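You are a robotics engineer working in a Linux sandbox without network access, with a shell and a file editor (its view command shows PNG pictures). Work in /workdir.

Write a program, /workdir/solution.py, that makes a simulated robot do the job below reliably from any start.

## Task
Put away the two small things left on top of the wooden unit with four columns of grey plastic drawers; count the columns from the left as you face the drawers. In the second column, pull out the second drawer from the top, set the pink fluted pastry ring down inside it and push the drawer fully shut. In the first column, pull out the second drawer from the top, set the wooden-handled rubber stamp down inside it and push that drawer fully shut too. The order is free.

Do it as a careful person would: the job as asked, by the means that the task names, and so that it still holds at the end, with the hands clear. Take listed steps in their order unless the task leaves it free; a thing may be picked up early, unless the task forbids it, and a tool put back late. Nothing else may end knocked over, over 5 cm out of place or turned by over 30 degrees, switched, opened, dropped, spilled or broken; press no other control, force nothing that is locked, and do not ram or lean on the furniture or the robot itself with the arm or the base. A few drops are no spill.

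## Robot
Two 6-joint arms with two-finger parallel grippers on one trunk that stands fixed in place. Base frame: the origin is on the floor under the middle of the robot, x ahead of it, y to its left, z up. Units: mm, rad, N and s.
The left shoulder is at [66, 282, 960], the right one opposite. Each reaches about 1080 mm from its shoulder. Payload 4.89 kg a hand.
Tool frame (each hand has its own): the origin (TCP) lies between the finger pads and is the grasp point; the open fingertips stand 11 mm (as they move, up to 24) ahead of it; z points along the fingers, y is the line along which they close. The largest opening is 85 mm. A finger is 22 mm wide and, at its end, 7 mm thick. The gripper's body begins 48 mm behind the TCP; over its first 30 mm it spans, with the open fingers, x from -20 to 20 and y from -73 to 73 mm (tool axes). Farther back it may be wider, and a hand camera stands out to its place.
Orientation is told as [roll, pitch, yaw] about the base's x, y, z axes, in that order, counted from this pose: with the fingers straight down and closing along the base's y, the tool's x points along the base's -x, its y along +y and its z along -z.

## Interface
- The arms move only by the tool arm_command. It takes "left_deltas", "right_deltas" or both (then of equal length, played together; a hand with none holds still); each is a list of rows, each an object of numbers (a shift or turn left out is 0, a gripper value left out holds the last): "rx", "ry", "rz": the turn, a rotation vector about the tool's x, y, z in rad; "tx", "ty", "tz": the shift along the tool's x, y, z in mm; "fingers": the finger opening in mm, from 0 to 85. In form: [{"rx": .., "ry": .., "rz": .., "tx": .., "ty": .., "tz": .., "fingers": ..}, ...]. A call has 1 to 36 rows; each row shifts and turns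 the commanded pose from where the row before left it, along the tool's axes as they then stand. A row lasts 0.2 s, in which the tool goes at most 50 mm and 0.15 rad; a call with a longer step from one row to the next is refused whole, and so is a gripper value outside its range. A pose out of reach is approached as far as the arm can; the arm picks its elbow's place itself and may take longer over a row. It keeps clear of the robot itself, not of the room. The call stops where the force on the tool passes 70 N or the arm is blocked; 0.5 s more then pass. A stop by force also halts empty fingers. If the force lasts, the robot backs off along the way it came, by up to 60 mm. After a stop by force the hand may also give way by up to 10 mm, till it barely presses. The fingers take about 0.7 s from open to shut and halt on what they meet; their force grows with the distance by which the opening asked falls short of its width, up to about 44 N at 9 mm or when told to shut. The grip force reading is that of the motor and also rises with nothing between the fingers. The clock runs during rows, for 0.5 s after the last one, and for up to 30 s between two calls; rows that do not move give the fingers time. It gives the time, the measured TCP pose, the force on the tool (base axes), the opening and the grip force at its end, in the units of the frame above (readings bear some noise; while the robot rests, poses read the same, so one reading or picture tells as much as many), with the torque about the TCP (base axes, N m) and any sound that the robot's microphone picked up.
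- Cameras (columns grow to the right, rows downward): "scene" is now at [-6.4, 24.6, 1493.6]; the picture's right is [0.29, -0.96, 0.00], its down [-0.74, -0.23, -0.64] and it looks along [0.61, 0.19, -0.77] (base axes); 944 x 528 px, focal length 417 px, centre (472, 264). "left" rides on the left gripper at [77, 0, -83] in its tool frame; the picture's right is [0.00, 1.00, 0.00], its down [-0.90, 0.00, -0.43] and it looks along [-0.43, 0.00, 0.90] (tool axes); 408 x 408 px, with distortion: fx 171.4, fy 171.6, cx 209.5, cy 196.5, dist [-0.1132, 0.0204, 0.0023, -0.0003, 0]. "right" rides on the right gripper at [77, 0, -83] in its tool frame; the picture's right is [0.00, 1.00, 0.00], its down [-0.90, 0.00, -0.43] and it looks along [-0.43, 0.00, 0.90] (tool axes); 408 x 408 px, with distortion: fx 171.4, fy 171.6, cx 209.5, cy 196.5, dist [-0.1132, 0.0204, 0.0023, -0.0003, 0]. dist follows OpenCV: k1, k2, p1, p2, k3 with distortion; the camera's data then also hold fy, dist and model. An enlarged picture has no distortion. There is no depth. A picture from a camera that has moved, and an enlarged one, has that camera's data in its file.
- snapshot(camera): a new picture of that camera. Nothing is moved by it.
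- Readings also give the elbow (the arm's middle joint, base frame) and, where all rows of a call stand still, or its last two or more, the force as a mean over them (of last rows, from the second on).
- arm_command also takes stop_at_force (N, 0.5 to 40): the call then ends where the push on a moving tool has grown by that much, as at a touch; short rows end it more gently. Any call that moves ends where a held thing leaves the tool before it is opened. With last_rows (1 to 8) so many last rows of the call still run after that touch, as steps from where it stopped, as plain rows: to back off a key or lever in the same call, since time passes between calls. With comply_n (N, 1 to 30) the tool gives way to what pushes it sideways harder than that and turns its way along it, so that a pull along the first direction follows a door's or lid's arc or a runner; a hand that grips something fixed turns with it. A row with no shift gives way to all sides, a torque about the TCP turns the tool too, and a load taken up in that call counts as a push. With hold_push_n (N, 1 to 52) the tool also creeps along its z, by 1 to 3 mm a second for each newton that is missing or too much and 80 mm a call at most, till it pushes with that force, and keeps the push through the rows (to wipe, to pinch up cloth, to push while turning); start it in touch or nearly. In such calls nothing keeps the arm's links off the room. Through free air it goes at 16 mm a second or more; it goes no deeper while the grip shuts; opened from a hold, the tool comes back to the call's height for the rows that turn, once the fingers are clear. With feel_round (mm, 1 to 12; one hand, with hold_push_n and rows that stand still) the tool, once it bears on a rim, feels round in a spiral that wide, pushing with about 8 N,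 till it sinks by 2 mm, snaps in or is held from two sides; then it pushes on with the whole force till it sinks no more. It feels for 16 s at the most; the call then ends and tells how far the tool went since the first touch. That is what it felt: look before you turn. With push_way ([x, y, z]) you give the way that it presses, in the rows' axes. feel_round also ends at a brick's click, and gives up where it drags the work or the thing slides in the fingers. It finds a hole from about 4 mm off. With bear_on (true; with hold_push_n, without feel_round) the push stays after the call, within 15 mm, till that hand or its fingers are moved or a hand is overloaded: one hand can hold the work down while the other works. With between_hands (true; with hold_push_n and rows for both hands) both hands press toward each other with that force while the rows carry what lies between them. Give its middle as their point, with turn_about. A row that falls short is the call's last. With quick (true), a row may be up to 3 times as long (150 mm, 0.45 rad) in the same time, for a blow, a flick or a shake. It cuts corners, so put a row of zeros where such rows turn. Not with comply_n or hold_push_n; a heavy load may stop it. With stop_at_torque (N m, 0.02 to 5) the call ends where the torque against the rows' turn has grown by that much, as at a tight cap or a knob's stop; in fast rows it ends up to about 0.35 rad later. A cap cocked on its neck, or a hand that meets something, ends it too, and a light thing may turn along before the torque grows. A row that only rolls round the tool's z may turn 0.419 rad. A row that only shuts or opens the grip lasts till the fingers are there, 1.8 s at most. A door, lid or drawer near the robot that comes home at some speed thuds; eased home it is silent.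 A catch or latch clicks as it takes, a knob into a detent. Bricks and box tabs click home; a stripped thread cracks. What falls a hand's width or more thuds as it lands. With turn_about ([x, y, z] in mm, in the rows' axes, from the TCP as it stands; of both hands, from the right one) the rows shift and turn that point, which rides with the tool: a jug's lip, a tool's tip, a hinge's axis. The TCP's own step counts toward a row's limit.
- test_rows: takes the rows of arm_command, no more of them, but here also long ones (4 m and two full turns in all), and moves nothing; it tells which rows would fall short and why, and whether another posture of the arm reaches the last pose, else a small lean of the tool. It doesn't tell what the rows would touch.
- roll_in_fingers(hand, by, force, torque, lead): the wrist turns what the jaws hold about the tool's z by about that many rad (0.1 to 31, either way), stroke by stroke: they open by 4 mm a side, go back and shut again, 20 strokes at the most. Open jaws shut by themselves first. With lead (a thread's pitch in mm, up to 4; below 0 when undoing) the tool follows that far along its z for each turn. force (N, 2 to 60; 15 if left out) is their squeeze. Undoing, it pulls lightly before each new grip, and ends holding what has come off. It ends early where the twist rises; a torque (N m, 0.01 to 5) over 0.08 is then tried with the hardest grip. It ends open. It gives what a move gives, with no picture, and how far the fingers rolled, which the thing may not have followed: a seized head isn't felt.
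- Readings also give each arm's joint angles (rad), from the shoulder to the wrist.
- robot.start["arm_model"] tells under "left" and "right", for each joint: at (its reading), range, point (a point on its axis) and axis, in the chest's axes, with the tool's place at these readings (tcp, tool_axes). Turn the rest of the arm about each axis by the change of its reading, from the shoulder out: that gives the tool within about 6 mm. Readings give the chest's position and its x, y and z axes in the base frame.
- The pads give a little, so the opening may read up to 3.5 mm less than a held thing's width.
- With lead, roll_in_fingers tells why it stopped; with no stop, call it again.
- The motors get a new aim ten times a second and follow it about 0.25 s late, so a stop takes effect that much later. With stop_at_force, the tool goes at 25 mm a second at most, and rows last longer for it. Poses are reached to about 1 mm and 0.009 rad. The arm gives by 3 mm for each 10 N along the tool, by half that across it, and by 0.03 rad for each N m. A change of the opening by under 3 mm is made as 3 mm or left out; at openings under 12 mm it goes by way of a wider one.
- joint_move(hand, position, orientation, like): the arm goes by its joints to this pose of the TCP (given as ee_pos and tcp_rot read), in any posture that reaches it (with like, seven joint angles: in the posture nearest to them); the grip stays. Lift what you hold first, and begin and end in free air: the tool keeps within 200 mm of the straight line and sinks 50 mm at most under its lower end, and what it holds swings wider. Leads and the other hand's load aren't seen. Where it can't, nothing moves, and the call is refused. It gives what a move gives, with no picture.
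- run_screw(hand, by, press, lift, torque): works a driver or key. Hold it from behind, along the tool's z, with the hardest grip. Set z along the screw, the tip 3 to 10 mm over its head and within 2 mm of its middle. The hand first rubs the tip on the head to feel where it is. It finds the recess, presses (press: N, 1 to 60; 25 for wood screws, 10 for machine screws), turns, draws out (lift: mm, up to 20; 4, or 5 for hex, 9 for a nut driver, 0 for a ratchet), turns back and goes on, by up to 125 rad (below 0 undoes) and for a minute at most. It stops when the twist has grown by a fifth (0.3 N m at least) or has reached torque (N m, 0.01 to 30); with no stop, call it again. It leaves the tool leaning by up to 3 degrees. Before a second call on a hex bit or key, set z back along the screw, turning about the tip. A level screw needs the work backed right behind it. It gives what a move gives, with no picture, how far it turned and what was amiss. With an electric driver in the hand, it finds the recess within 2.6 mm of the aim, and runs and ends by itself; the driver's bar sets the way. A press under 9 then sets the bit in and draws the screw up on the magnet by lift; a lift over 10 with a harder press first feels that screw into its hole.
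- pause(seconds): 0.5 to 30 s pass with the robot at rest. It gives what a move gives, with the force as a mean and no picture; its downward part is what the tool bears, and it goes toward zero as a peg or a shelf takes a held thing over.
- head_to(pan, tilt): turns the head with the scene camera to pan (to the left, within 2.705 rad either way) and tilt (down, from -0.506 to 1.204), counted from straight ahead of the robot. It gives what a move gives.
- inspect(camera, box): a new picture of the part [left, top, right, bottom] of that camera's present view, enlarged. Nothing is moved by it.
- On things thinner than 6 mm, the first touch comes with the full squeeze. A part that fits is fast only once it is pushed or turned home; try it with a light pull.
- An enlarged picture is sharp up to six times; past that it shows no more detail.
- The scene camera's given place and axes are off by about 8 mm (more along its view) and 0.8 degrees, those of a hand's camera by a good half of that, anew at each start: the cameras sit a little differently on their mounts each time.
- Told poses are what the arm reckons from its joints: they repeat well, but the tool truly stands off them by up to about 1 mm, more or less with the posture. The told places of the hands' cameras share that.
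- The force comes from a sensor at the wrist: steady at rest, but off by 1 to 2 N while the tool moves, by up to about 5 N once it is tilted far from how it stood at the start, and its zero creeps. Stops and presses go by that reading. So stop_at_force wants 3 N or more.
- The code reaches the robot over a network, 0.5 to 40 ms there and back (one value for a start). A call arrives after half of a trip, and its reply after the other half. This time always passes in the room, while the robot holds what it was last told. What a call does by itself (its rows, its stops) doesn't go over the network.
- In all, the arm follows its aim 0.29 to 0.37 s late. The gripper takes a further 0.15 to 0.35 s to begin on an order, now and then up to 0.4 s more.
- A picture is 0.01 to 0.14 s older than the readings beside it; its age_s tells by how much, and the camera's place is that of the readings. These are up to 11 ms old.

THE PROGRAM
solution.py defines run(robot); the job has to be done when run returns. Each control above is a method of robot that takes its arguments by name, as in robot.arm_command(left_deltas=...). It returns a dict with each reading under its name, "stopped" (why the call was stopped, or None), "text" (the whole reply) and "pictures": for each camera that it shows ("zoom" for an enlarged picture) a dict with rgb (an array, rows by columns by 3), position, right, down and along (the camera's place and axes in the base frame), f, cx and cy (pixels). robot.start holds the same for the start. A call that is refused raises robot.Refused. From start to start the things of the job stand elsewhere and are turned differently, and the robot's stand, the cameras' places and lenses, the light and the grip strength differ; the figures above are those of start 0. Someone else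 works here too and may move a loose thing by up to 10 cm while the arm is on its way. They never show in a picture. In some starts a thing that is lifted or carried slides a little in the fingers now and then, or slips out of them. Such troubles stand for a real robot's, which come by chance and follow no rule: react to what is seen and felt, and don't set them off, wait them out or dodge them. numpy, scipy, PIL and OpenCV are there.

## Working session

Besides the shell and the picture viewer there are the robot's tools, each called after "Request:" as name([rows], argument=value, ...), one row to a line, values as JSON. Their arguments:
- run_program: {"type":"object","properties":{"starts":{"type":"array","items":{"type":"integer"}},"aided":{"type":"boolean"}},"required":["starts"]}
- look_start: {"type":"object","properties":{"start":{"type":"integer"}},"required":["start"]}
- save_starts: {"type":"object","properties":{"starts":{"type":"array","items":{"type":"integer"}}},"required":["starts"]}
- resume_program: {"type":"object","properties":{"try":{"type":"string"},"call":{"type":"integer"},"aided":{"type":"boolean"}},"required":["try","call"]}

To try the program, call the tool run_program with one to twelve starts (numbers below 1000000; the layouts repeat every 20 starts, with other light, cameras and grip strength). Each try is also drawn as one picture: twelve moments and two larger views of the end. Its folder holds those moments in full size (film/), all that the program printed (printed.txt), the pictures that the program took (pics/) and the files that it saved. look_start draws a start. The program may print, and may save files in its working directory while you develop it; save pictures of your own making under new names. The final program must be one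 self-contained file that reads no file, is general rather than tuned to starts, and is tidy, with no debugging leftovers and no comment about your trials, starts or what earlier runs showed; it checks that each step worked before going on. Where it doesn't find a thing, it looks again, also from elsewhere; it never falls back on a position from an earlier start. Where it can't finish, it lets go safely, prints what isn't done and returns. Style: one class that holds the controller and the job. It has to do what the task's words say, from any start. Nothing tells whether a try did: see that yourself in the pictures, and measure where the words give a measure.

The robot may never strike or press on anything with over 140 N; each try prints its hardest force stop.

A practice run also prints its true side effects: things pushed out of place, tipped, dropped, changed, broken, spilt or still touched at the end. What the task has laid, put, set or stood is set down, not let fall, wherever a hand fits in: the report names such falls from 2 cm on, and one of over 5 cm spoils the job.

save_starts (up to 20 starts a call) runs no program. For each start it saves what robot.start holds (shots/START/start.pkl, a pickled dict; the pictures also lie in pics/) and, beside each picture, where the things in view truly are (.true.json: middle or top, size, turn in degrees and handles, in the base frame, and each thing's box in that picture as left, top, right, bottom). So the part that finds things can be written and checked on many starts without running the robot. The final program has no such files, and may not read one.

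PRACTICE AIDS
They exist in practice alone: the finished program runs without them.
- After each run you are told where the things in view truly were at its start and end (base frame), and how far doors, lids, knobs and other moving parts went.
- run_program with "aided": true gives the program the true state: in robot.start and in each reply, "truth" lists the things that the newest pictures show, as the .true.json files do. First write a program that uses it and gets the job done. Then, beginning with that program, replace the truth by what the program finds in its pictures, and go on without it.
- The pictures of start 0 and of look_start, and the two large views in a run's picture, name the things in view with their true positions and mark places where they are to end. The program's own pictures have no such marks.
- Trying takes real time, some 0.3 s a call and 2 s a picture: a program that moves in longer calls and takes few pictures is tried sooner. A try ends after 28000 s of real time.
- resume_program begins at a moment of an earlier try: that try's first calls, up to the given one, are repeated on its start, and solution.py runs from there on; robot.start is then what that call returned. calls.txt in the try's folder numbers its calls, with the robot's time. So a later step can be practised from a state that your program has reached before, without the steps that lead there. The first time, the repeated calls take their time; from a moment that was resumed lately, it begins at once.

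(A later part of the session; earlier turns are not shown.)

View /workdir/pics/m0.png

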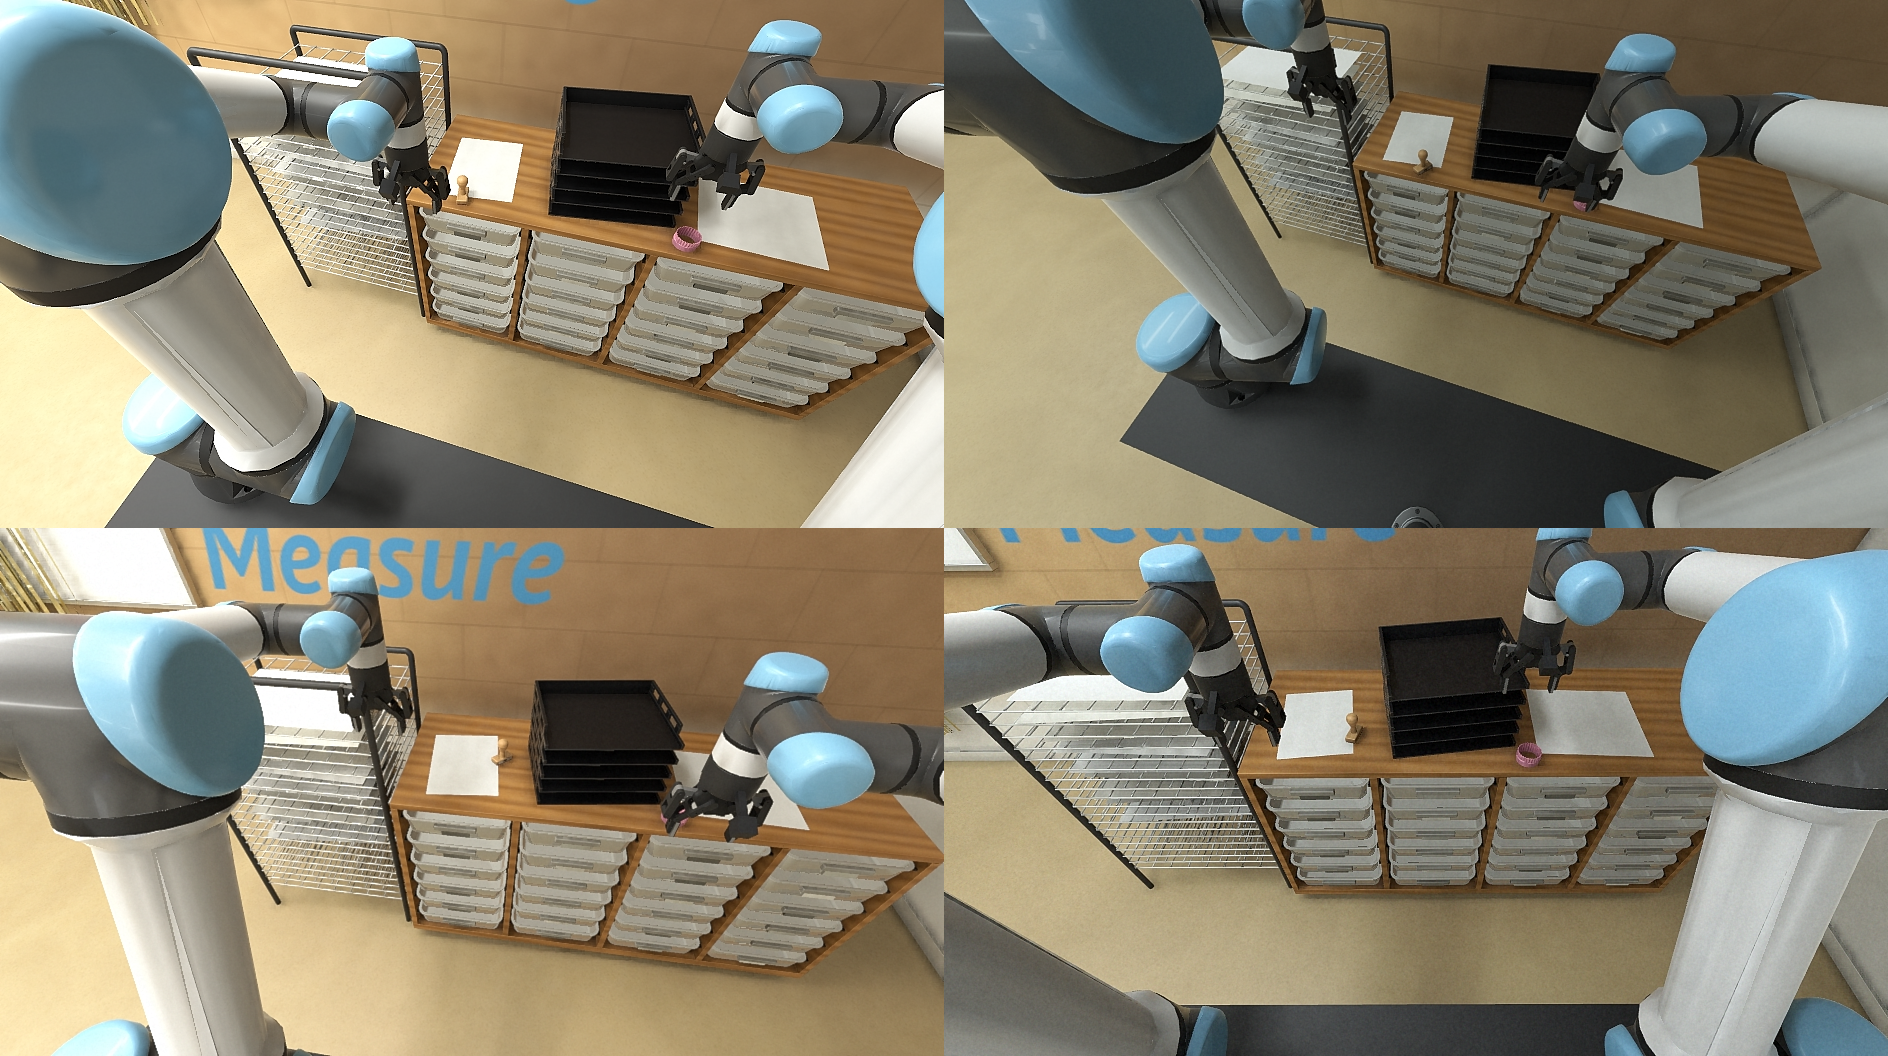

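View /workdir/pics/m8.png

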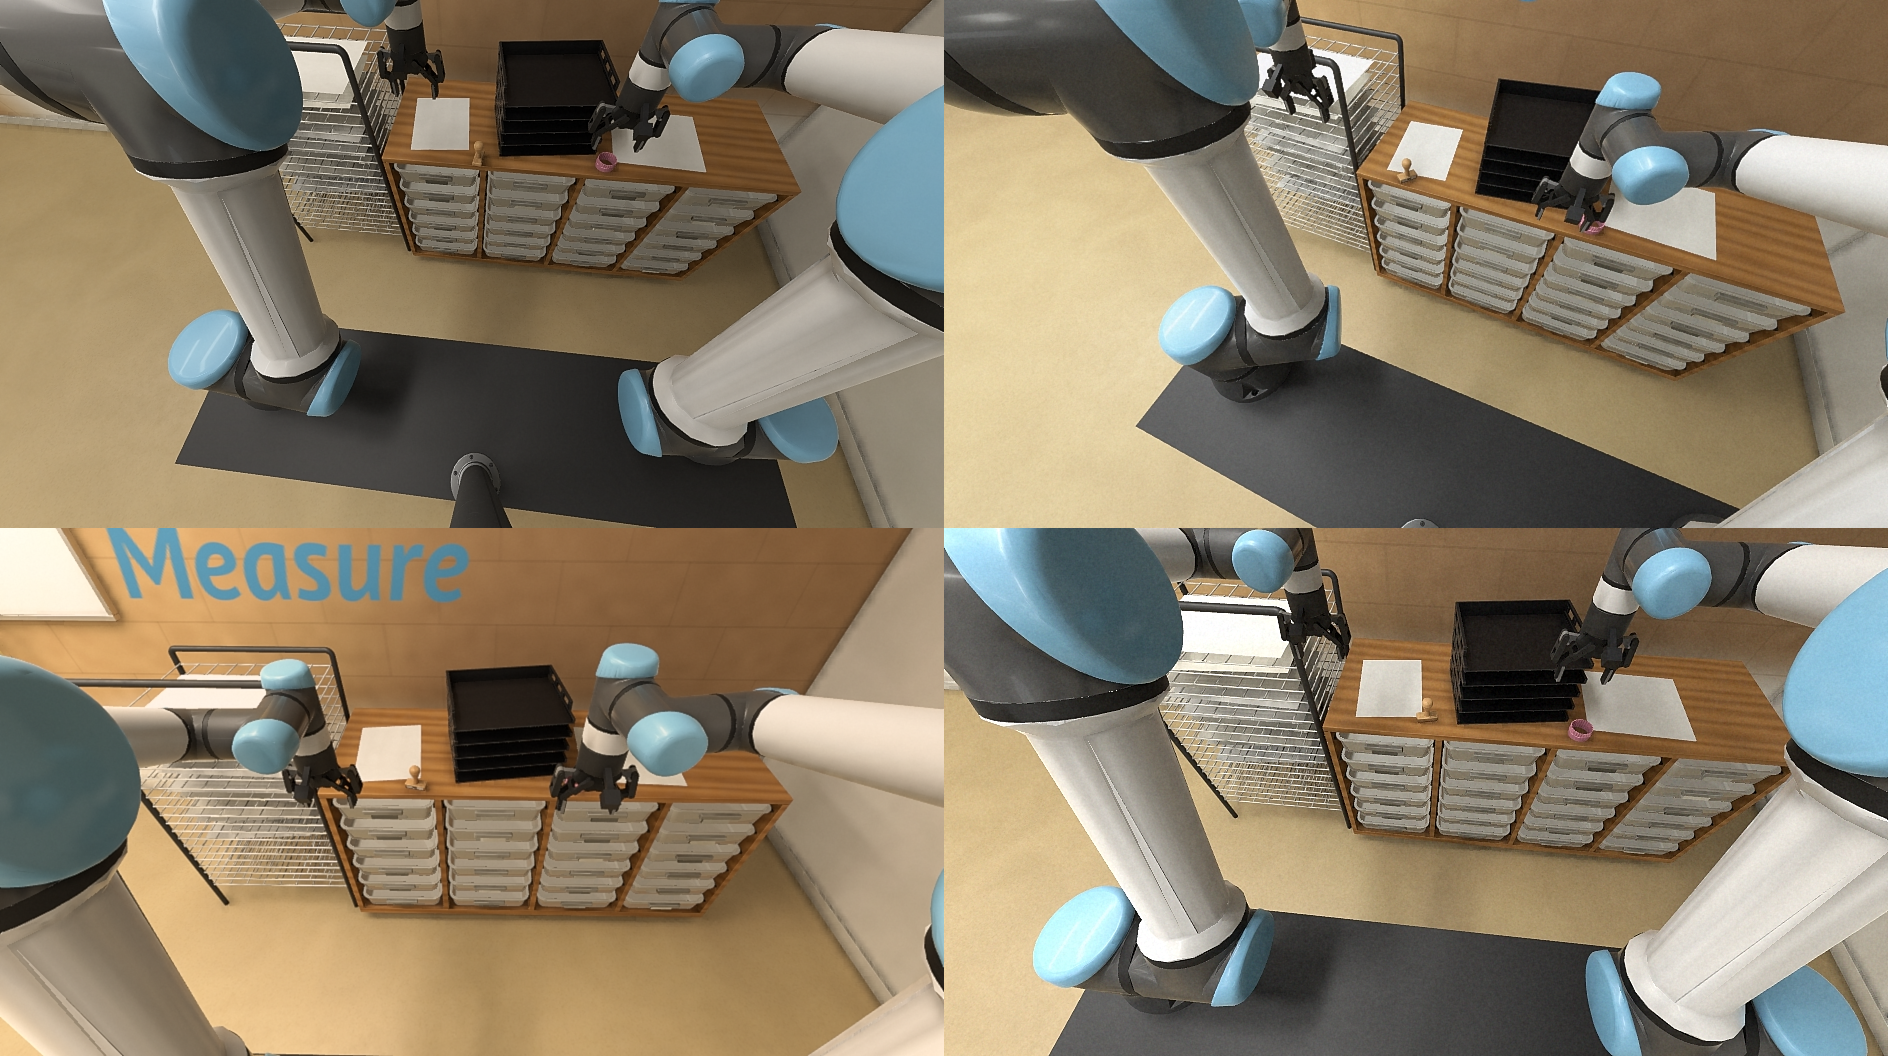

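```bash
mkdir -p /workdir/dev && cd /workdir && cat > dev/base.py <<'EOF'
import numpy as np, pickle
from scipy.spatial.transform import Rotation as Rot
DOWN = np.diag([-1.0, 1.0, -1.0])
def ori(roll=0, pitch=0, yaw=0):
    return Rot.from_euler('xyz', [roll, pitch, yaw]).as_matrix() @ DOWN
def frame(z, y):
    z=np.array(z,float); z/=np.linalg.norm(z); y=np.array(y,float); y-=z*(y@z); y/=np.linalg.norm(y)
    return np.column_stack([np.cross(y,z),y,z])
class B:
    def __init__(s, robot):
        s.r=robot; s.st=robot.start; s.n=0
    def pose(s,h):
        return np.array(s.st[h+'_ee_pos'],float), ori(*s.st[h+'_tcp_rot'])
    def rows(s,h,wps,step=45,turn=0.14,fingers=None):
        p,R=s.pose(h); rows=[]
        for (q,Q) in wps:
            q=np.array(q,float); Q=R if Q is None else Q
            rv=Rot.from_matrix(R.T@Q).as_rotvec()
            n=max(1,int(np.ceil(max(np.linalg.norm(q-p)/step,np.linalg.norm(rv)/turn))))
            d=(q-p)/n; dr=rv/n
            for i in range(n):
                t=R.T@d
                row=dict(tx=t[0],ty=t[1],tz=t[2],rx=dr[0],ry=dr[1],rz=dr[2])
                row={k:float(v) for k,v in row.items()}
                if fingers is not None: row['fingers']=fingers
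                rows.append(row); R=R@Rot.from_rotvec(dr).as_matrix()
            p=q
        return rows
    def go(s,h,*wps,step=45,turn=0.14,fingers=None,**kw):
        rows=s.rows(h,wps,step,turn,fingers)
        for i in range(0,len(rows),36):
            s.st=s.r.arm_command(**{h+'_deltas':rows[i:i+36]},**kw)
            if s.st['stopped']: break
        s.show(h)
        return s.st
    def show(s,h):
        st=s.st
        print(h,'t',st['time'],st[h+'_ee_pos'],st[h+'_tcp_rot'],'F',st[h+'_force'],'T',st[h+'_wrist_torque'],'w',st[h+'_width'],st[h+'_finger_force'],'q',st[h+'_joint angles'],'stopped:',st['stopped'])
    def grip(s,h,w):
        s.st=s.r.arm_command(**{h+'_deltas':[dict(fingers=w)]}); s.show(h)
EOF
cat dev/base.py > solution.py && cat >> solution.py <<'EOF'
def run(robot):
    b=B(robot)
    r=robot.inspect(camera='scene',box=[400,160,560,290])
    print(r['text'])
    b.go('left',([500,278,700],ori(0,-0.5,0)))
    print(b.st['text'], b.st.keys(), b.st['pictures'].keys())
    b.go('left',([650,278,560],ori(0,-1.134,0)))
    r=robot.snapshot(camera='left')
    print(r['text'])
    r=robot.inspect(camera='left',box=[100,100,300,300])
    b.go('left',([680,278,540],ori(0,-1.57,0)))
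    r=robot.snapshot(camera='left')
    r=robot.inspect(camera='left',box=[100,60,300,260])
    b.go('left',([700,278,560],ori(0,-0.6,0)))
    r=robot.snapshot(camera='left')
    r=robot.inspect(camera='left',box=[100,100,300,300])
    b.go('left',([680,278,560],ori(0,-1.134,0)),([700,150,560],ori(0,-1.134,0.9)))
    r=robot.snapshot(camera='left')
    r=robot.inspect(camera='left',box=[100,60,300,260])
EOF
```

```text
(no output)
```

Request:
run_program(starts=[0], aided=true)

```text
start 0: the program ran to its end; ended at 10 s after 14 calls; force stops 0; side effects: none; picture: runs/002_start0/film.png
truly, at the start (base frame, mm): second column fifth drawer middle [980.0, -57.0, 508.0], slid to 0.0 (shut 0.0, open 320.0); fluted pastry cutter middle [820.0, -290.0, 727.0], turned 0.0 degrees; first column fifth drawer middle [980.0, 278.0, 508.0], slid to 0.0 (shut 0.0, open 320.0); rubber stamp middle [823.0, 303.0, 751.0], turned 11.0 degrees; letter tray middle [973.0, -85.0, 919.0], turned -82.0 degrees; letter tray middle [973.0, -86.0, 873.0], turned -82.0 degrees; letter tray middle [973.0, -85.0, 827.0], turned -82.0 degrees; letter tray middle [973.0, -86.0, 781.0], turned -82.0 degrees; letter tray middle [973.0, -85.0, 735.0], turned -82.0 degrees
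truly, at the end (base frame, mm): second column fifth drawer middle [980.0, -57.0, 508.0], slid to 0.0 (shut 0.0, open 320.0); fluted pastry cutter middle [820.0, -290.0, 727.0], turned 0.0 degrees; first column fifth drawer middle [980.0, 278.0, 508.0], slid to 0.0 (shut 0.0, open 320.0); rubber stamp middle [823.0, 303.0, 751.0], turned 11.0 degrees; first column top drawer middle [980.0, 278.0, 607.0], slid to 0.0 (shut 0.0, open 320.0); drawing paper sheet middle [973.0, 281.0, 712.0], its own corners [[823.0, 366.0, 712.0], [844.0, 167.0, 712.0], [1123.0, 196.0, 712.0], [1102.0, 395.0, 712.0]], 100% lying open; first column fourth drawer middle [980.0, 278.0, 408.0], slid to 0.0 (shut 0.0, open 320.0); letter tray middle [973.0, -85.0, 919.0], turned -82.0 degrees; letter tray middle [973.0, -86.0, 873.0], turned -82.0 degrees; second column top drawer middle [980.0, -57.0, 607.0], slid to 0.0 (shut 0.0, open 320.0); letter tray middle [973.0, -85.0, 827.0], turned -82.0 degrees; first column third drawer middle [980.0, 278.0, 309.0], slid to 0.0 (shut 0.0, open 320.0); second column fourth drawer middle [980.0, -57.0, 408.0], slid to 0.0 (shut 0.0, open 320.0); letter tray middle [973.0, -86.0, 781.0], turned -82.0 degrees; letter tray middle [973.0, -85.0, 735.0], turned -82.0 degrees; second column third drawer middle [980.0, -57.0, 309.0], slid to 0.0 (shut 0.0, open 320.0)
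truly, parts that move: second column fifth drawer slides from 0 (shut) to 320 (open) mm: 0 at the start, 0 to 0 on the way, 0 at the end; first column fifth drawer slides from 0 (shut) to 320 (open) mm: 0 at the start, 0 to 0 on the way, 0 at the end; first column top drawer slides from 0 (shut) to 320 (open) mm: 0 at the start, 0 to 0 on the way, 0 at the end; first column fourth drawer slides from 0 (shut) to 320 (open) mm: 0 at the start, 0 to 0 on the way, 0 at the end; first column third drawer slides from 0 (shut) to 320 (open) mm: 0 at the start, 0 to 0 on the way, 0 at the end; first column second drawer slides from 0 (shut) to 320 (open) mm: 0 at the start, 0 to 0 on the way, 0 at the end; second column top drawer slides from 0 (shut) to 320 (open) mm: 0 at the start, 0 to 0 on the way, 0 at the end; second column fourth drawer slides from 0 (shut) to 320 (open) mm: 0 at the start, 0 to 0 on the way, 0 at the end
4.06 times; it has an f, cx and cy of its own
left t 1.9 [499.9, 278.0, 700.9] [0.004, -0.497, 0.0] F [-0.3, 0.7, 1.0] T [-0.1, 0.0, -0.06] w 85.2 0.1 q [0.028, 0.815, 0.0, 2.505, 3.815, 1.588, 0.024] stopped: None
time: 1.9
left_ee_pos: [499.9, 278.0, 700.9]
left_tcp_rot: [0.004, -0.497, 0.0]
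left_force: [-0.3, 0.7, 1.0]
left_wrist_torque: [-0.1, 0.0, -0.06]
left_width: 85.2
left_finger_force: 0.1
left_joint angles: [0.028, 0.815, 0.0, 2.505, 3.815, 1.588, 0.024]
left_elbow: [368.9, 404.9, 1252.0]
right_ee_pos: [669.9, -218.4, 972.9]
right_tcp_rot: [0.0, 0.0, 0.0]
right_force: [-0.4, -0.6, -0.9]
right_wrist_torque: [0.1, -0.02, 0.01]
right_width: 85.2
right_finger_force: 0.0
right_joint angles: [0.11, 0.389, 0.0, 1.541, 1.932, 1.571, 0.11]
right_elbow: [220.1, -395.1, 1353.0]
left joints allow a turn about the tool's z of: [2.967, -2.967]
chest position: [0.1, 0.0, 960.1]
chest axes: [[1.0, 0.0, 0.0], [0.0, 1.0, 0.0001], [0.0, -0.0001, 1.0]]
head pan, tilt: [0.3, 0.88] dict_keys(['stopped', 'text', 'time', 'left_ee_pos', 'left_tcp_rot', 'left_force', 'left_wrist_torque', 'left_width', 'left_finger_force', 'left_joint angles', 'left_elbow', 'right_ee_pos', 'right_tcp_rot', 'right_force', 'right_wrist_torque', 'right_width', 'right_finger_force', 'right_joint angles', 'right_elbow', "left joints allow a turn about the tool's z of", 'chest position', 'chest axes', 'head pan, tilt', 'truth', 'pictures']) dict_keys([])
left t 3.5 [649.7, 277.9, 559.9] [-0.01, -1.134, 0.012] F [-1.1, 1.2, -0.3] T [-0.06, -0.15, -0.19] w 85.2 0.0 q [0.021, 1.588, 0.0, 1.794, 4.519, 1.59, 0.014] stopped: None
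taken
left t 5.0 [680.2, 277.3, 540.3] [0.08, -1.546, -0.086] F [-1.2, 1.2, -0.7] T [0.01, -0.16, -0.23] w 85.2 0.1 q [0.021, 1.864, 0.0, 1.351, 4.76, 1.587, -0.002] stopped: None
left t 7.0 [700.1, 277.6, 559.9] [-0.004, -0.602, 0.002] F [-0.8, 0.8, -0.1] T [-0.07, -0.14, -0.07] w 85.2 0.2 q [0.016, 1.25, 0.0, 1.843, 3.695, 1.578, 0.014] stopped: None
left t 9.9 [697.0, 170.9, 559.5] [-0.002, -1.135, 0.756] F [0.4, 1.3, -0.7] T [0.03, -0.07, -0.16] w 85.2 0.1 q [0.48, 1.518, 0.0, 1.361, 3.499, 2.597, 0.876] stopped: None
```

```bash
cd /workdir && ls -R runs/002_start0 | head -60; cat runs/002_start0/calls.txt | cut -c1-200; cat > dev/mont.py <<'EOF'
import sys
from PIL import Image
out=sys.argv[1]; cols=int(sys.argv[2]); w=int(sys.argv[3]); fs=sys.argv[4:]
ims=[Image.open(f).convert('RGB') for f in fs]
ims=[i.resize((w,int(i.height*w/i.width)),Image.LANCZOS) for i in ims]
h=max(i.height for i in ims); rows=(len(ims)+cols-1)//cols
m=Image.new('RGB',(w*cols,h*rows))
for k,i in enumerate(ims): m.paste(i,(w*(k%cols),h*(k//cols)))
m.save(out)
EOF
python3 -c "
from PIL import Image; import glob
for f in sorted(glob.glob('runs/002_start0/pics/*.png')): print(f, Image.open(f).size)"
```

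```text
runs/002_start0:
calls.txt
film
film.png
pics
printed.txt
solution.py

runs/002_start0/film:
00_0s.png
01_0s.png
02_0s.png
03_7s.png
04_7s.png
05_7s.png
06_7s.png
07_7s.png
08_7s.png
09_10s.png
10_10s.png
11_10s.png

runs/002_start0/pics:
000_left.json
000_left.png
000_right.json
000_right.png
000_scene.json
000_scene.png
001_zoom.json
001_zoom.png
004_left.json
004_left.png
005_zoom.json
005_zoom.png
007_left.json
007_left.png
008_zoom.json
008_zoom.png
011_left.json
011_left.png
012_zoom.json
012_zoom.png
014_left.json
014_left.png
015_zoom.json
015_zoom.png
1 0.0 s inspect
2 1.9 s arm_command
3 3.5 s arm_command
4 3.5 s snapshot
5 3.5 s inspect
6 5.0 s arm_command
7 5.0 s snapshot
8 5.0 s inspect
9 7.0 s arm_command
10 7.0 s snapshot
11 7.0 s inspect
12 9.9 s arm_command
13 9.9 s snapshot
14 9.9 s inspect
runs/002_start0/pics/000_left.png (408, 408)
runs/002_start0/pics/000_right.png (408, 408)
runs/002_start0/pics/000_scene.png (944, 528)
runs/002_start0/pics/001_zoom.png (944, 528)
runs/002_start0/pics/004_left.png (408, 408)
runs/002_start0/pics/005_zoom.png (408, 408)
runs/002_start0/pics/007_left.png (408, 408)
runs/002_start0/pics/008_zoom.png (408, 408)
runs/002_start0/pics/011_left.png (408, 408)
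runs/002_start0/pics/012_zoom.png (408, 408)
runs/002_start0/pics/014_left.png (408, 408)
runs/002_start0/pics/015_zoom.png (408, 408)
```

```bash
cd /workdir && P=runs/002_start0/pics; python3 dev/mont.py pics/a.png 4 480 $P/004_left.png $P/007_left.png $P/011_left.png $P/014_left.png $P/005_zoom.png $P/008_zoom.png $P/012_zoom.png $P/015_zoom.png
```

```text
(no output)
```

View /workdir/pics/a.png

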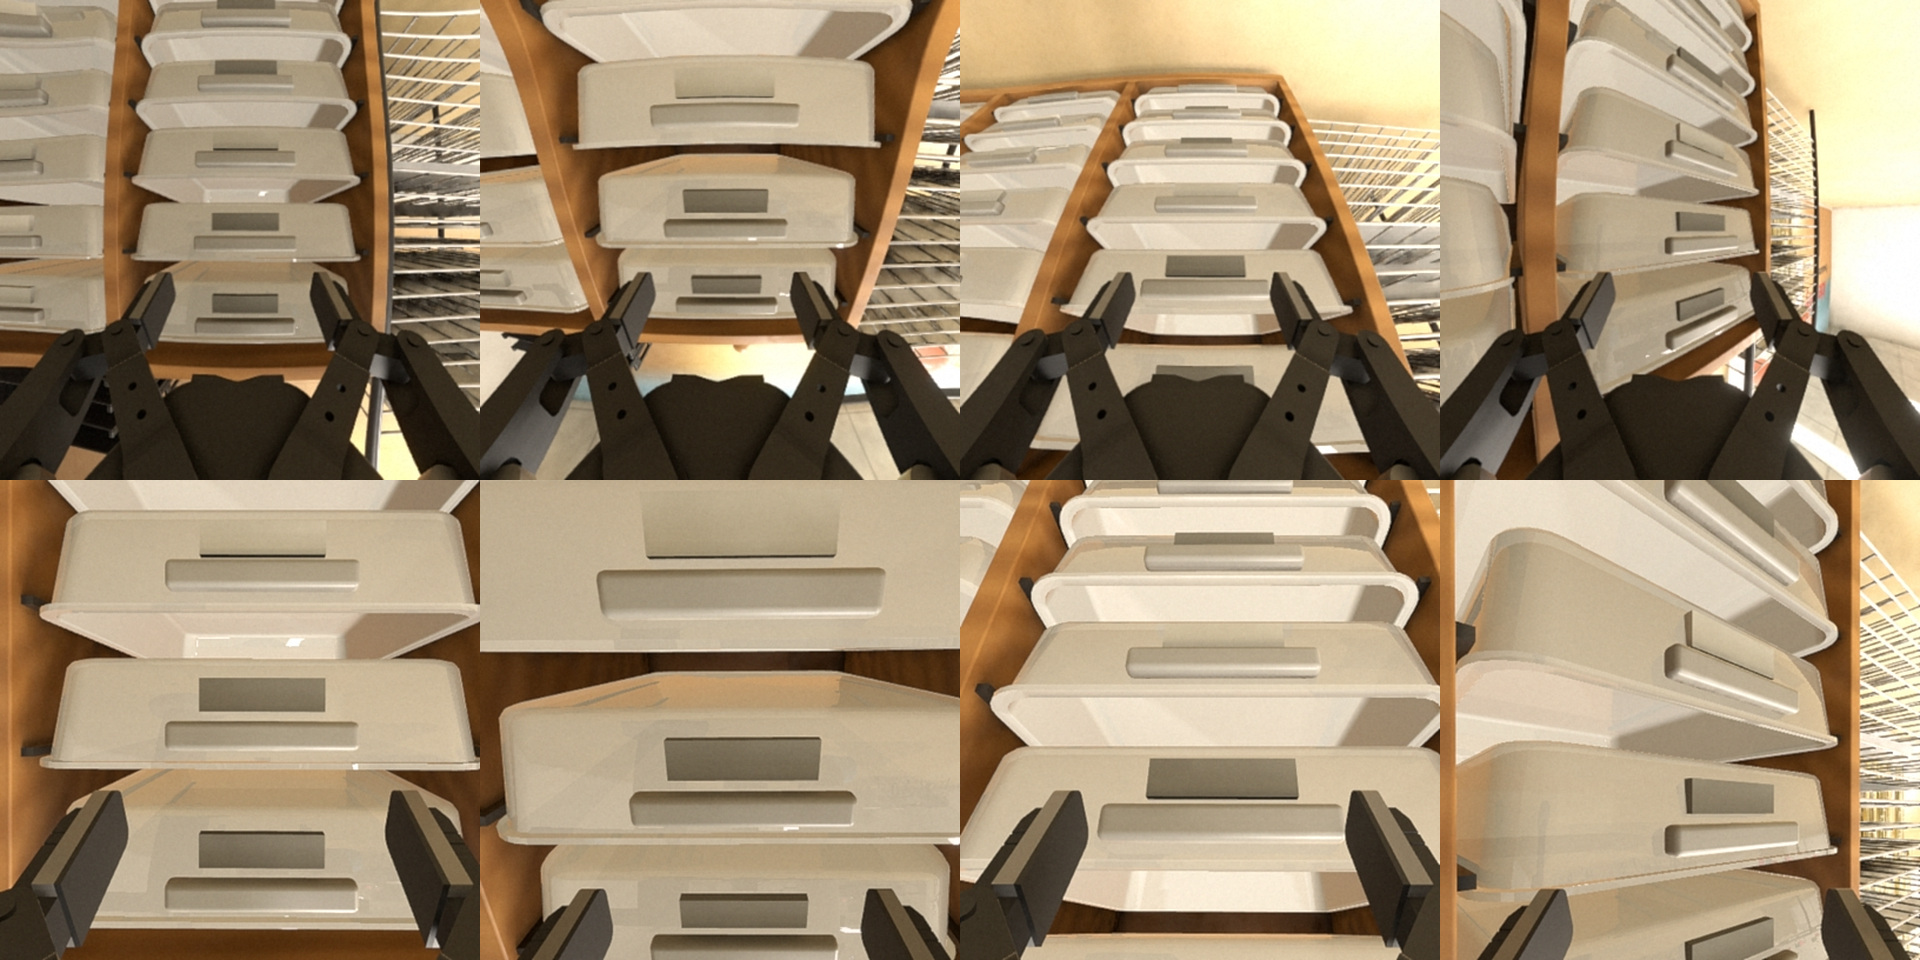

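View /workdir/runs/002_start0/pics/001_zoom.png

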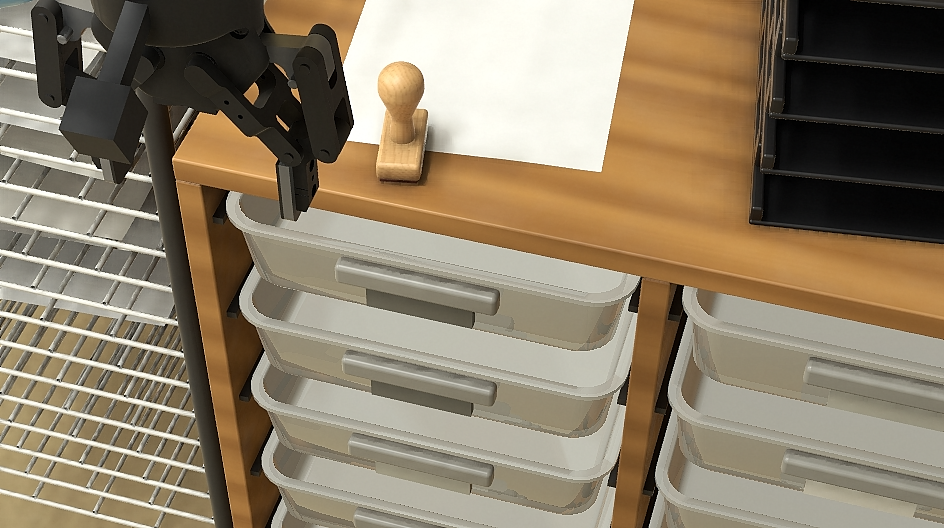

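View /workdir/runs/002_start0/film.png

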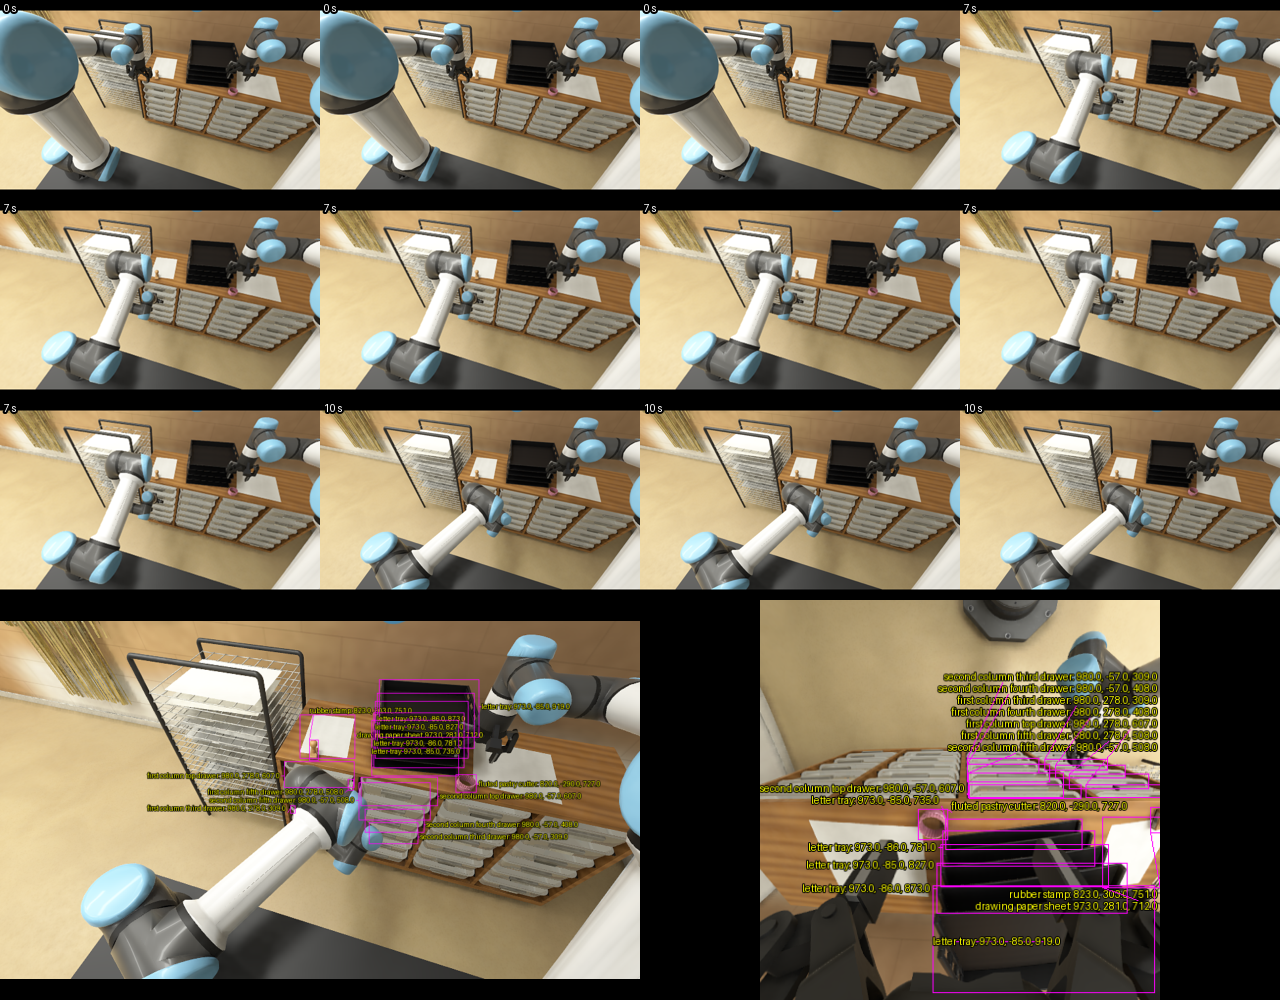

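```bash
cd /workdir && cat > dev/grid.py <<'EOF'
import sys
from PIL import Image, ImageDraw
# grid.py out scale  file l t r b  [file l t r b ...]
out=sys.argv[1]; sc=float(sys.argv[2]); a=sys.argv[3:]
ims=[]
for k in range(0,len(a),5):
    f=a[k]; l,t,r,b=map(int,a[k+1:k+5])
    im=Image.open(f).convert('RGB').crop((l,t,r,b)).resize((int((r-l)*sc),int((b-t)*sc)),Image.BICUBIC)
    d=ImageDraw.Draw(im)
    for x in range((l+9)//10*10,r,10):
        X=(x-l+0.5)*sc; d.line([X,0,X,6],fill='red')
        if x%20==0: d.text((X+2,6),str(x),fill='blue')
        for y in range((t+9)//10*10,b,10):
            Y=(y-t+0.5)*sc; d.rectangle([X-.5,Y-.5,X+.5,Y+.5],fill='red')
    for y in range((t+9)//10*10,b,10):
        Y=(y-t+0.5)*sc; d.line([0,Y,6,Y],fill='red'); d.text((8,Y-4),str(y),fill='blue')
    ims.append(im)
m=Image.new('RGB',(max(i.width for i in ims),sum(i.height for i in ims)))
y=0
for i in ims: m.paste(i,(0,y)); y+=i.height
m.save(out)
EOF
P=runs/002_start0/pics; cat $P/005_zoom.json $P/012_zoom.json $P/015_zoom.json $P/008_zoom.json;  python3 dev/grid.py pics/a.png 4 $P/005_zoom.png 100 140 408 290 $P/015_zoom.png 100 90 408 350
```

```text
{"position": [542.1, 276.8, 525.6], "right": [-0.0012, 1.0, -0.0041], "down": [-0.0075, 0.0041, 1.0], "along": [1.0, 0.0012, 0.0075], "f": 320.6, "cx": 224.5, "cy": 197.7, "age_s": 0.042}{"position": [589.8, 277.0, 585.1], "right": [0.0, 1.0, -0.0014], "down": [0.5007, 0.0012, 0.8657], "along": [0.8657, -0.0008, -0.5007], "f": 320.6, "cx": 224.5, "cy": 197.7, "age_s": 0.032}{"position": [618.6, 96.7, 525.1], "right": [-0.6837, 0.7298, 0.0002], "down": [-0.0063, -0.0063, 1.0], "along": [0.7298, 0.6837, 0.0089], "f": 309.8, "cx": 224.5, "cy": 283.7, "age_s": 0.037}{"position": [595.4, 277.2, 465.7], "right": [0.0046, 1.0, 0.0023], "down":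 [-0.4066, -0.0002, 0.9136], "along": [0.9136, -0.0052, 0.4066], "f": 309.8, "cx": 224.5, "cy": 283.7, "age_s": 0.041}
```

View /workdir/pics/a.png

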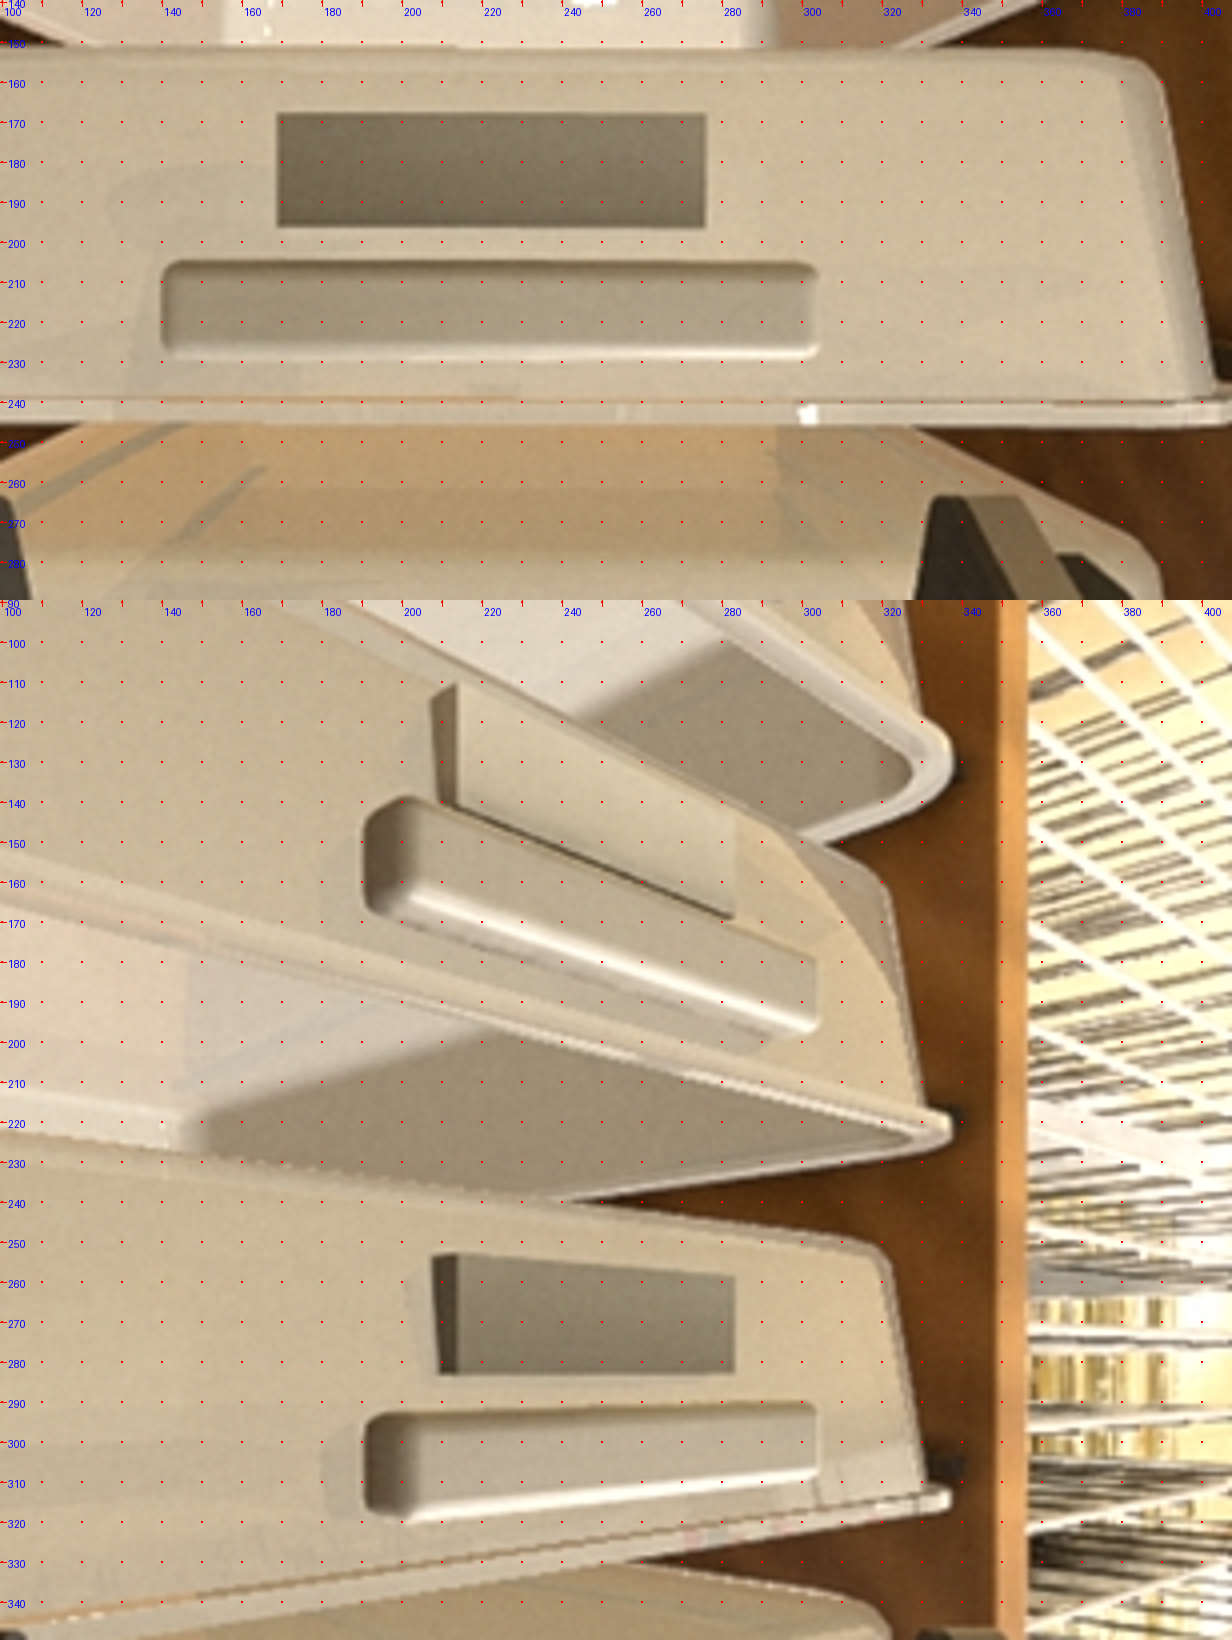

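```bash
cd /workdir && cat > dev/cam.py <<'EOF'
import json, numpy as np, cv2
from PIL import Image
def load(f):
    c=json.load(open(f.replace('.png','.json'))); c={k:(np.array(v) if isinstance(v,list) else v) for k,v in c.items()}
    c['rgb']=np.array(Image.open(f).convert('RGB')); return c
def ray(c,u,v):
    if 'dist' in c:
        K=np.array([[c['f'],0,c['cx']],[0,c['fy'],c['cy']],[0,0,1]])
        x,y=cv2.undistortPoints(np.array([[[u,v]]],float),K,np.array(c['dist'],float))[0,0]
    else: x,y=(u-c['cx'])/c['f'],(v-c['cy'])/c['f']
    return c['along']+x*c['right']+y*c['down']
def hit(c,u,v,ax,val):
    d=ray(c,u,v); return c['position']+d*(val-c['position'][ax])/d[ax]
def tri(*obs):
    A=np.zeros((3,3)); b=np.zeros(3)
    for c,u,v in obs:
        d=ray(c,u,v); d/=np.linalg.norm(d); M=np.eye(3)-np.outer(d,d); A+=M; b+=M@c['position']
    return np.linalg.solve(A,b)
EOF
cat > /tmp/a.py <<'EOF'
import sys; sys.path.insert(0,'dev')
from cam import *
np.set_printoptions(precision=1,suppress=True)
P='runs/002_start0/pics/'
a=load(P+'005_zoom.png'); b=load(P+'015_zoom.png')
print('label',tri((a,169,168),(b,214,253)),tri((a,276,168),(b,283,258.5)),tri((a,169,196),(b,214,283)),tri((a,276,196),(b,283,283)))
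print('handle',tri((a,140,217),(b,202,306)),tri((a,304,217),(b,304,299)))
print(hit(a,222,204.5,0,768),hit(a,222,229.5,0,768))
print('handle base', hit(b,190.5,305,1,218), 'label base', hit(b,207.5,254,1,238),hit(b,209,283,1,238))
print('rim',hit(a,222,239,0,772),hit(a,222,245.5,0,772), hit(b,200,331.5,2,556),hit(b,200,335,2,559.5))
print('bottom',hit(a,222,151,0,786), hit(a,222,277,0,786))
EOF
python3 /tmp/a.py
```

```text
label [778.  236.2 505.9] [778.2 314.9 505.6] [778.  236.2 526.4] [778.2 315.  526.4]
handle [768.  217.6 540.9] [769.3 333.5 540.9]
[768.  275.3 532.1] [768.  275.4 549.7]
handle base [780.4 218.  540.7] label base [787. 238. 506.] [785.4 238.  526.5]
rim [772.  275.4 557. ] [772.  275.4 561.6] [766.9 215.1 556. ] [772.9 219.9 559.5]
bottom [786.  275.  491.9] [786.  275.4 587.9]
```

```bash
cd /workdir && cat > dev/kin.py <<'EOF'
import numpy as np, pickle
from scipy.spatial.transform import Rotation as Rot
class Arm:
    def __init__(s,start,h):
        m=start['arm_model'][h]; keep=[i for i,a in enumerate(m['axis']) if np.linalg.norm(a)>0.5]
        C=np.array(start['chest axes']).T; o=np.array(start['chest position'])
        s.keep=keep
        s.at=np.array(m['at'])[keep]; s.rng=np.array(m['range'])[keep]
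        s.pt=np.array(m['point'])[keep]@C.T+o; s.ax=np.array(m['axis'])[keep]@C.T
        s.ax/=np.linalg.norm(s.ax,axis=1)[:,None]
        s.tcp=C@np.array(m['tcp'])+o; s.R=C@np.array(m['tool_axes']).T
    def fk(s,q):
        R=np.eye(3); t=np.zeros(3); P=[];A=[]
        for i in range(6):
            P.append(R@s.pt[i]+t); A.append(R@s.ax[i])
            Ri=Rot.from_rotvec(s.ax[i]*(q[i]-s.at[i])).as_matrix()
            t=t+R@(s.pt[i]-Ri@s.pt[i]); R=R@Ri
        return R@s.tcp+t,R@s.R,np.array(P),np.array(A)
    def ik(s,p,Q,q):
        q=np.array(q,float)
        for it in range(60):
            t,R,P,A=s.fk(q)
            e=np.r_[p-t,300*Rot.from_matrix(Q@R.T).as_rotvec()]
            if np.linalg.norm(e)<0.3: return q
            J=np.vstack([np.cross(A,t-P).T,300*A.T])
            d=np.linalg.solve(J.T@J+25*np.eye(6),J.T@e); q+=d*min(1,0.4/np.abs(d).max())
        return None
EOF
cat > /tmp/a.py <<'EOF'
import sys; sys.path.insert(0,'dev')
from kin import *; from base import *
np.set_printoptions(precision=2,suppress=True,linewidth=200)
st=pickle.load(open('shots/0/start.pkl','rb'))
for h,ys in (('left',(178,378)),('right',(-157,43))):
    a=Arm(st,h)
    for y in ys:
      for th in (0,20,30):
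        t=np.radians(th); Q=frame([np.cos(t),0,-np.sin(t)],[0,0,1])
        for x in (870,670,450):
            q=a.ik(np.array([x,y,546]),Q,[0,1.4,1.8,4.3,1.57,1.57 if h=='left' else -1.57])
            q2=a.ik(np.array([x,y,546]),Q,[0,1.2,1.8,1.3,-1.57,-1.57 if h=='left' else 1.57])
            print(h,y,th,x,q,a.fk(q)[2][3].round(),'|',q2,a.fk(q2)[2][3].round())
EOF
python3 /tmp/a.py
```

```text
left 178 0 870 [ 0.18  2.04  0.5   4.11  1.76 -1.57] [651. 303. 446.] | [ 0.18  1.49  1.18  1.1  -1.75  1.57] [651. 303. 646.]
left 178 0 670 [ 0.27  1.86  1.25  4.68  1.84 -1.57] [462. 300. 446.] | [ 0.27  1.39  1.75  1.57 -1.84  1.57] [462. 300. 646.]
left 178 0 450 [ 0.53  1.93  1.59  5.1   2.1  -1.57] [272. 287. 446.] | [ 0.53  1.48  2.12  2.03 -2.1   1.57] [272. 288. 646.]
left 178 20 870 [ 0.18  1.73  0.98  3.93  1.74 -1.51] [631. 309. 535.] | [ 0.18  1.39  1.12  0.58 -1.74  1.63] [699. 297. 723.]
left 178 20 670 [ 0.26  1.65  1.56  4.42  1.82 -1.48] [442. 310. 535.] | [ 0.26  1.21  1.75  1.03 -1.82  1.66] [510. 291. 722.]
left 178 20 450 [ 0.5   1.77  1.9   4.84  2.04 -1.39] [250. 308. 536.] | [ 0.5   1.24  2.17  1.45 -2.04  1.76] [317. 271. 721.]
left 178 30 870 [ 0.17  1.62  1.11  3.77  1.72 -1.48] [633. 312. 581.] | [ 0.17  1.38  1.02  0.29 -1.72  1.66] [732. 294. 753.]
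left 178 30 670 [ 0.25  1.54  1.67  4.25  1.79 -1.44] [443. 314. 581.] | [ 0.25  1.16  1.7   0.75 -1.79  1.7 ] [542. 288. 753.]
left 178 30 450 [ 0.47  1.67  2.02  4.69  1.97 -1.32] [250. 316. 583.] | [ 0.47  1.14  2.16  1.15 -1.97  1.82] [346. 267. 751.]
left 378 0 870 [-0.16  1.94  0.78  4.3   1.41 -1.57] [607. 503. 446.] | [-0.16  1.44  1.36  1.23 -1.41  1.57] [607. 503. 646.]
left 378 0 670 [-0.26  1.87  1.42  4.87  1.31 -1.57] [396. 501. 446.] | [-0.26  1.4   1.93  1.76 -1.31  1.57] [396. 501. 646.]
left 378 0 450 [-0.78  2.16  1.77  5.5   0.79 -1.57] [118. 468. 446.] | [-0.78  1.83  2.33  2.6  -0.79  1.57] [118. 468. 646.]
left 378 20 870 [-0.16  1.69  1.17  4.07  1.42 -1.63] [588. 498. 535.] | [-0.16  1.32  1.31  0.71 -1.42  1.52] [657. 509. 723.]
left 378 20 670 [-0.25  1.68  1.72  4.6   1.34 -1.66] [378. 493. 535.] | [-0.25  1.2   1.94  1.21 -1.34  1.49] [446. 510. 722.]
left 378 20 450 [-0.67  2.05  2.05  5.23  0.95 -1.84] [111. 451. 538.] | [-0.67  1.49  2.45  1.93 -0.95  1.31] [176. 504. 719.]
left 378 30 870 [-0.15  1.58  1.28  3.9   1.44 -1.65] [591. 496. 581.] | [-0.15  1.3   1.22  0.42 -1.44  1.49] [691. 511. 753.]
left 378 30 670 [-0.23  1.57  1.82  4.43  1.37 -1.69] [381. 490. 581.] | [-0.23  1.13  1.9   0.92 -1.37  1.45] [480. 513. 753.]
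left 378 30 450 [-0.58  1.95  2.17  5.08  1.08 -1.89] [123. 453. 585.] | [-0.58  1.31  2.45  1.58 -1.08  1.25] [218. 515. 749.]
right -157 0 870 [0.22 2.07 0.43 4.06 1.79 1.57] [ 655. -281.  446.] | [ 0.22  1.5   1.14  1.07 -1.79 -1.57] [ 655. -281.  646.]
right -157 0 670 [0.32 1.86 1.21 4.65 1.89 1.57] [ 468. -278.  446.] | [ 0.32  1.39  1.72  1.54 -1.89 -1.57] [ 468. -277.  646.]
right -157 0 450 [0.6  1.92 1.56 5.05 2.17 1.57] [ 279. -262.  446.] | [ 0.6   1.46  2.08  1.97 -2.17 -1.57] [ 279. -262.  646.]
right -157 20 870 [0.21 1.74 0.95 3.9  1.77 1.64] [ 635. -289.  535.] | [ 0.21  1.4   1.08  0.55 -1.77 -1.5 ] [ 703. -274.  723.]
right -157 20 670 [0.31 1.65 1.53 4.39 1.86 1.68] [ 447. -289.  535.] | [ 0.31  1.22  1.71  1.   -1.86 -1.46] [ 515. -267.  722.]
right -157 20 450 [0.57 1.75 1.87 4.78 2.1  1.79] [ 257. -285.  537.] | [ 0.57  1.23  2.13  1.37 -2.1  -1.36] [ 324. -243.  721.]
right -157 30 870 [0.21 1.63 1.08 3.74 1.75 1.68] [ 637. -292.  581.] | [ 0.21  1.4   0.97  0.26 -1.75 -1.47] [ 736. -271.  753.]
right -157 30 670 [0.3  1.54 1.64 4.21 1.83 1.72] [ 448. -294.  582.] | [ 0.3   1.17  1.66  0.72 -1.83 -1.42] [ 547. -263.  753.]
right -157 30 450 [0.54 1.65 2.   4.63 2.03 1.86] [ 257. -295.  584.] | [ 0.54  1.13  2.11  1.08 -2.03 -1.28] [ 353. -238.  750.]Traceback (most recent call last):
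  File "/tmp/a.py", line 13, in <module>
    print(h,y,th,x,q,a.fk(q)[2][3].round(),'|',q2,a.fk(q2)[2][3].round())
                     ~~~~^^^
  File "/workdir/dev/kin.py", line 16, in fk
    Ri=Rot.from_rotvec(s.ax[i]*(q[i]-s.at[i])).as_matrix()
                                ~^^^
TypeError: 'NoneType' object is not subscriptable
```

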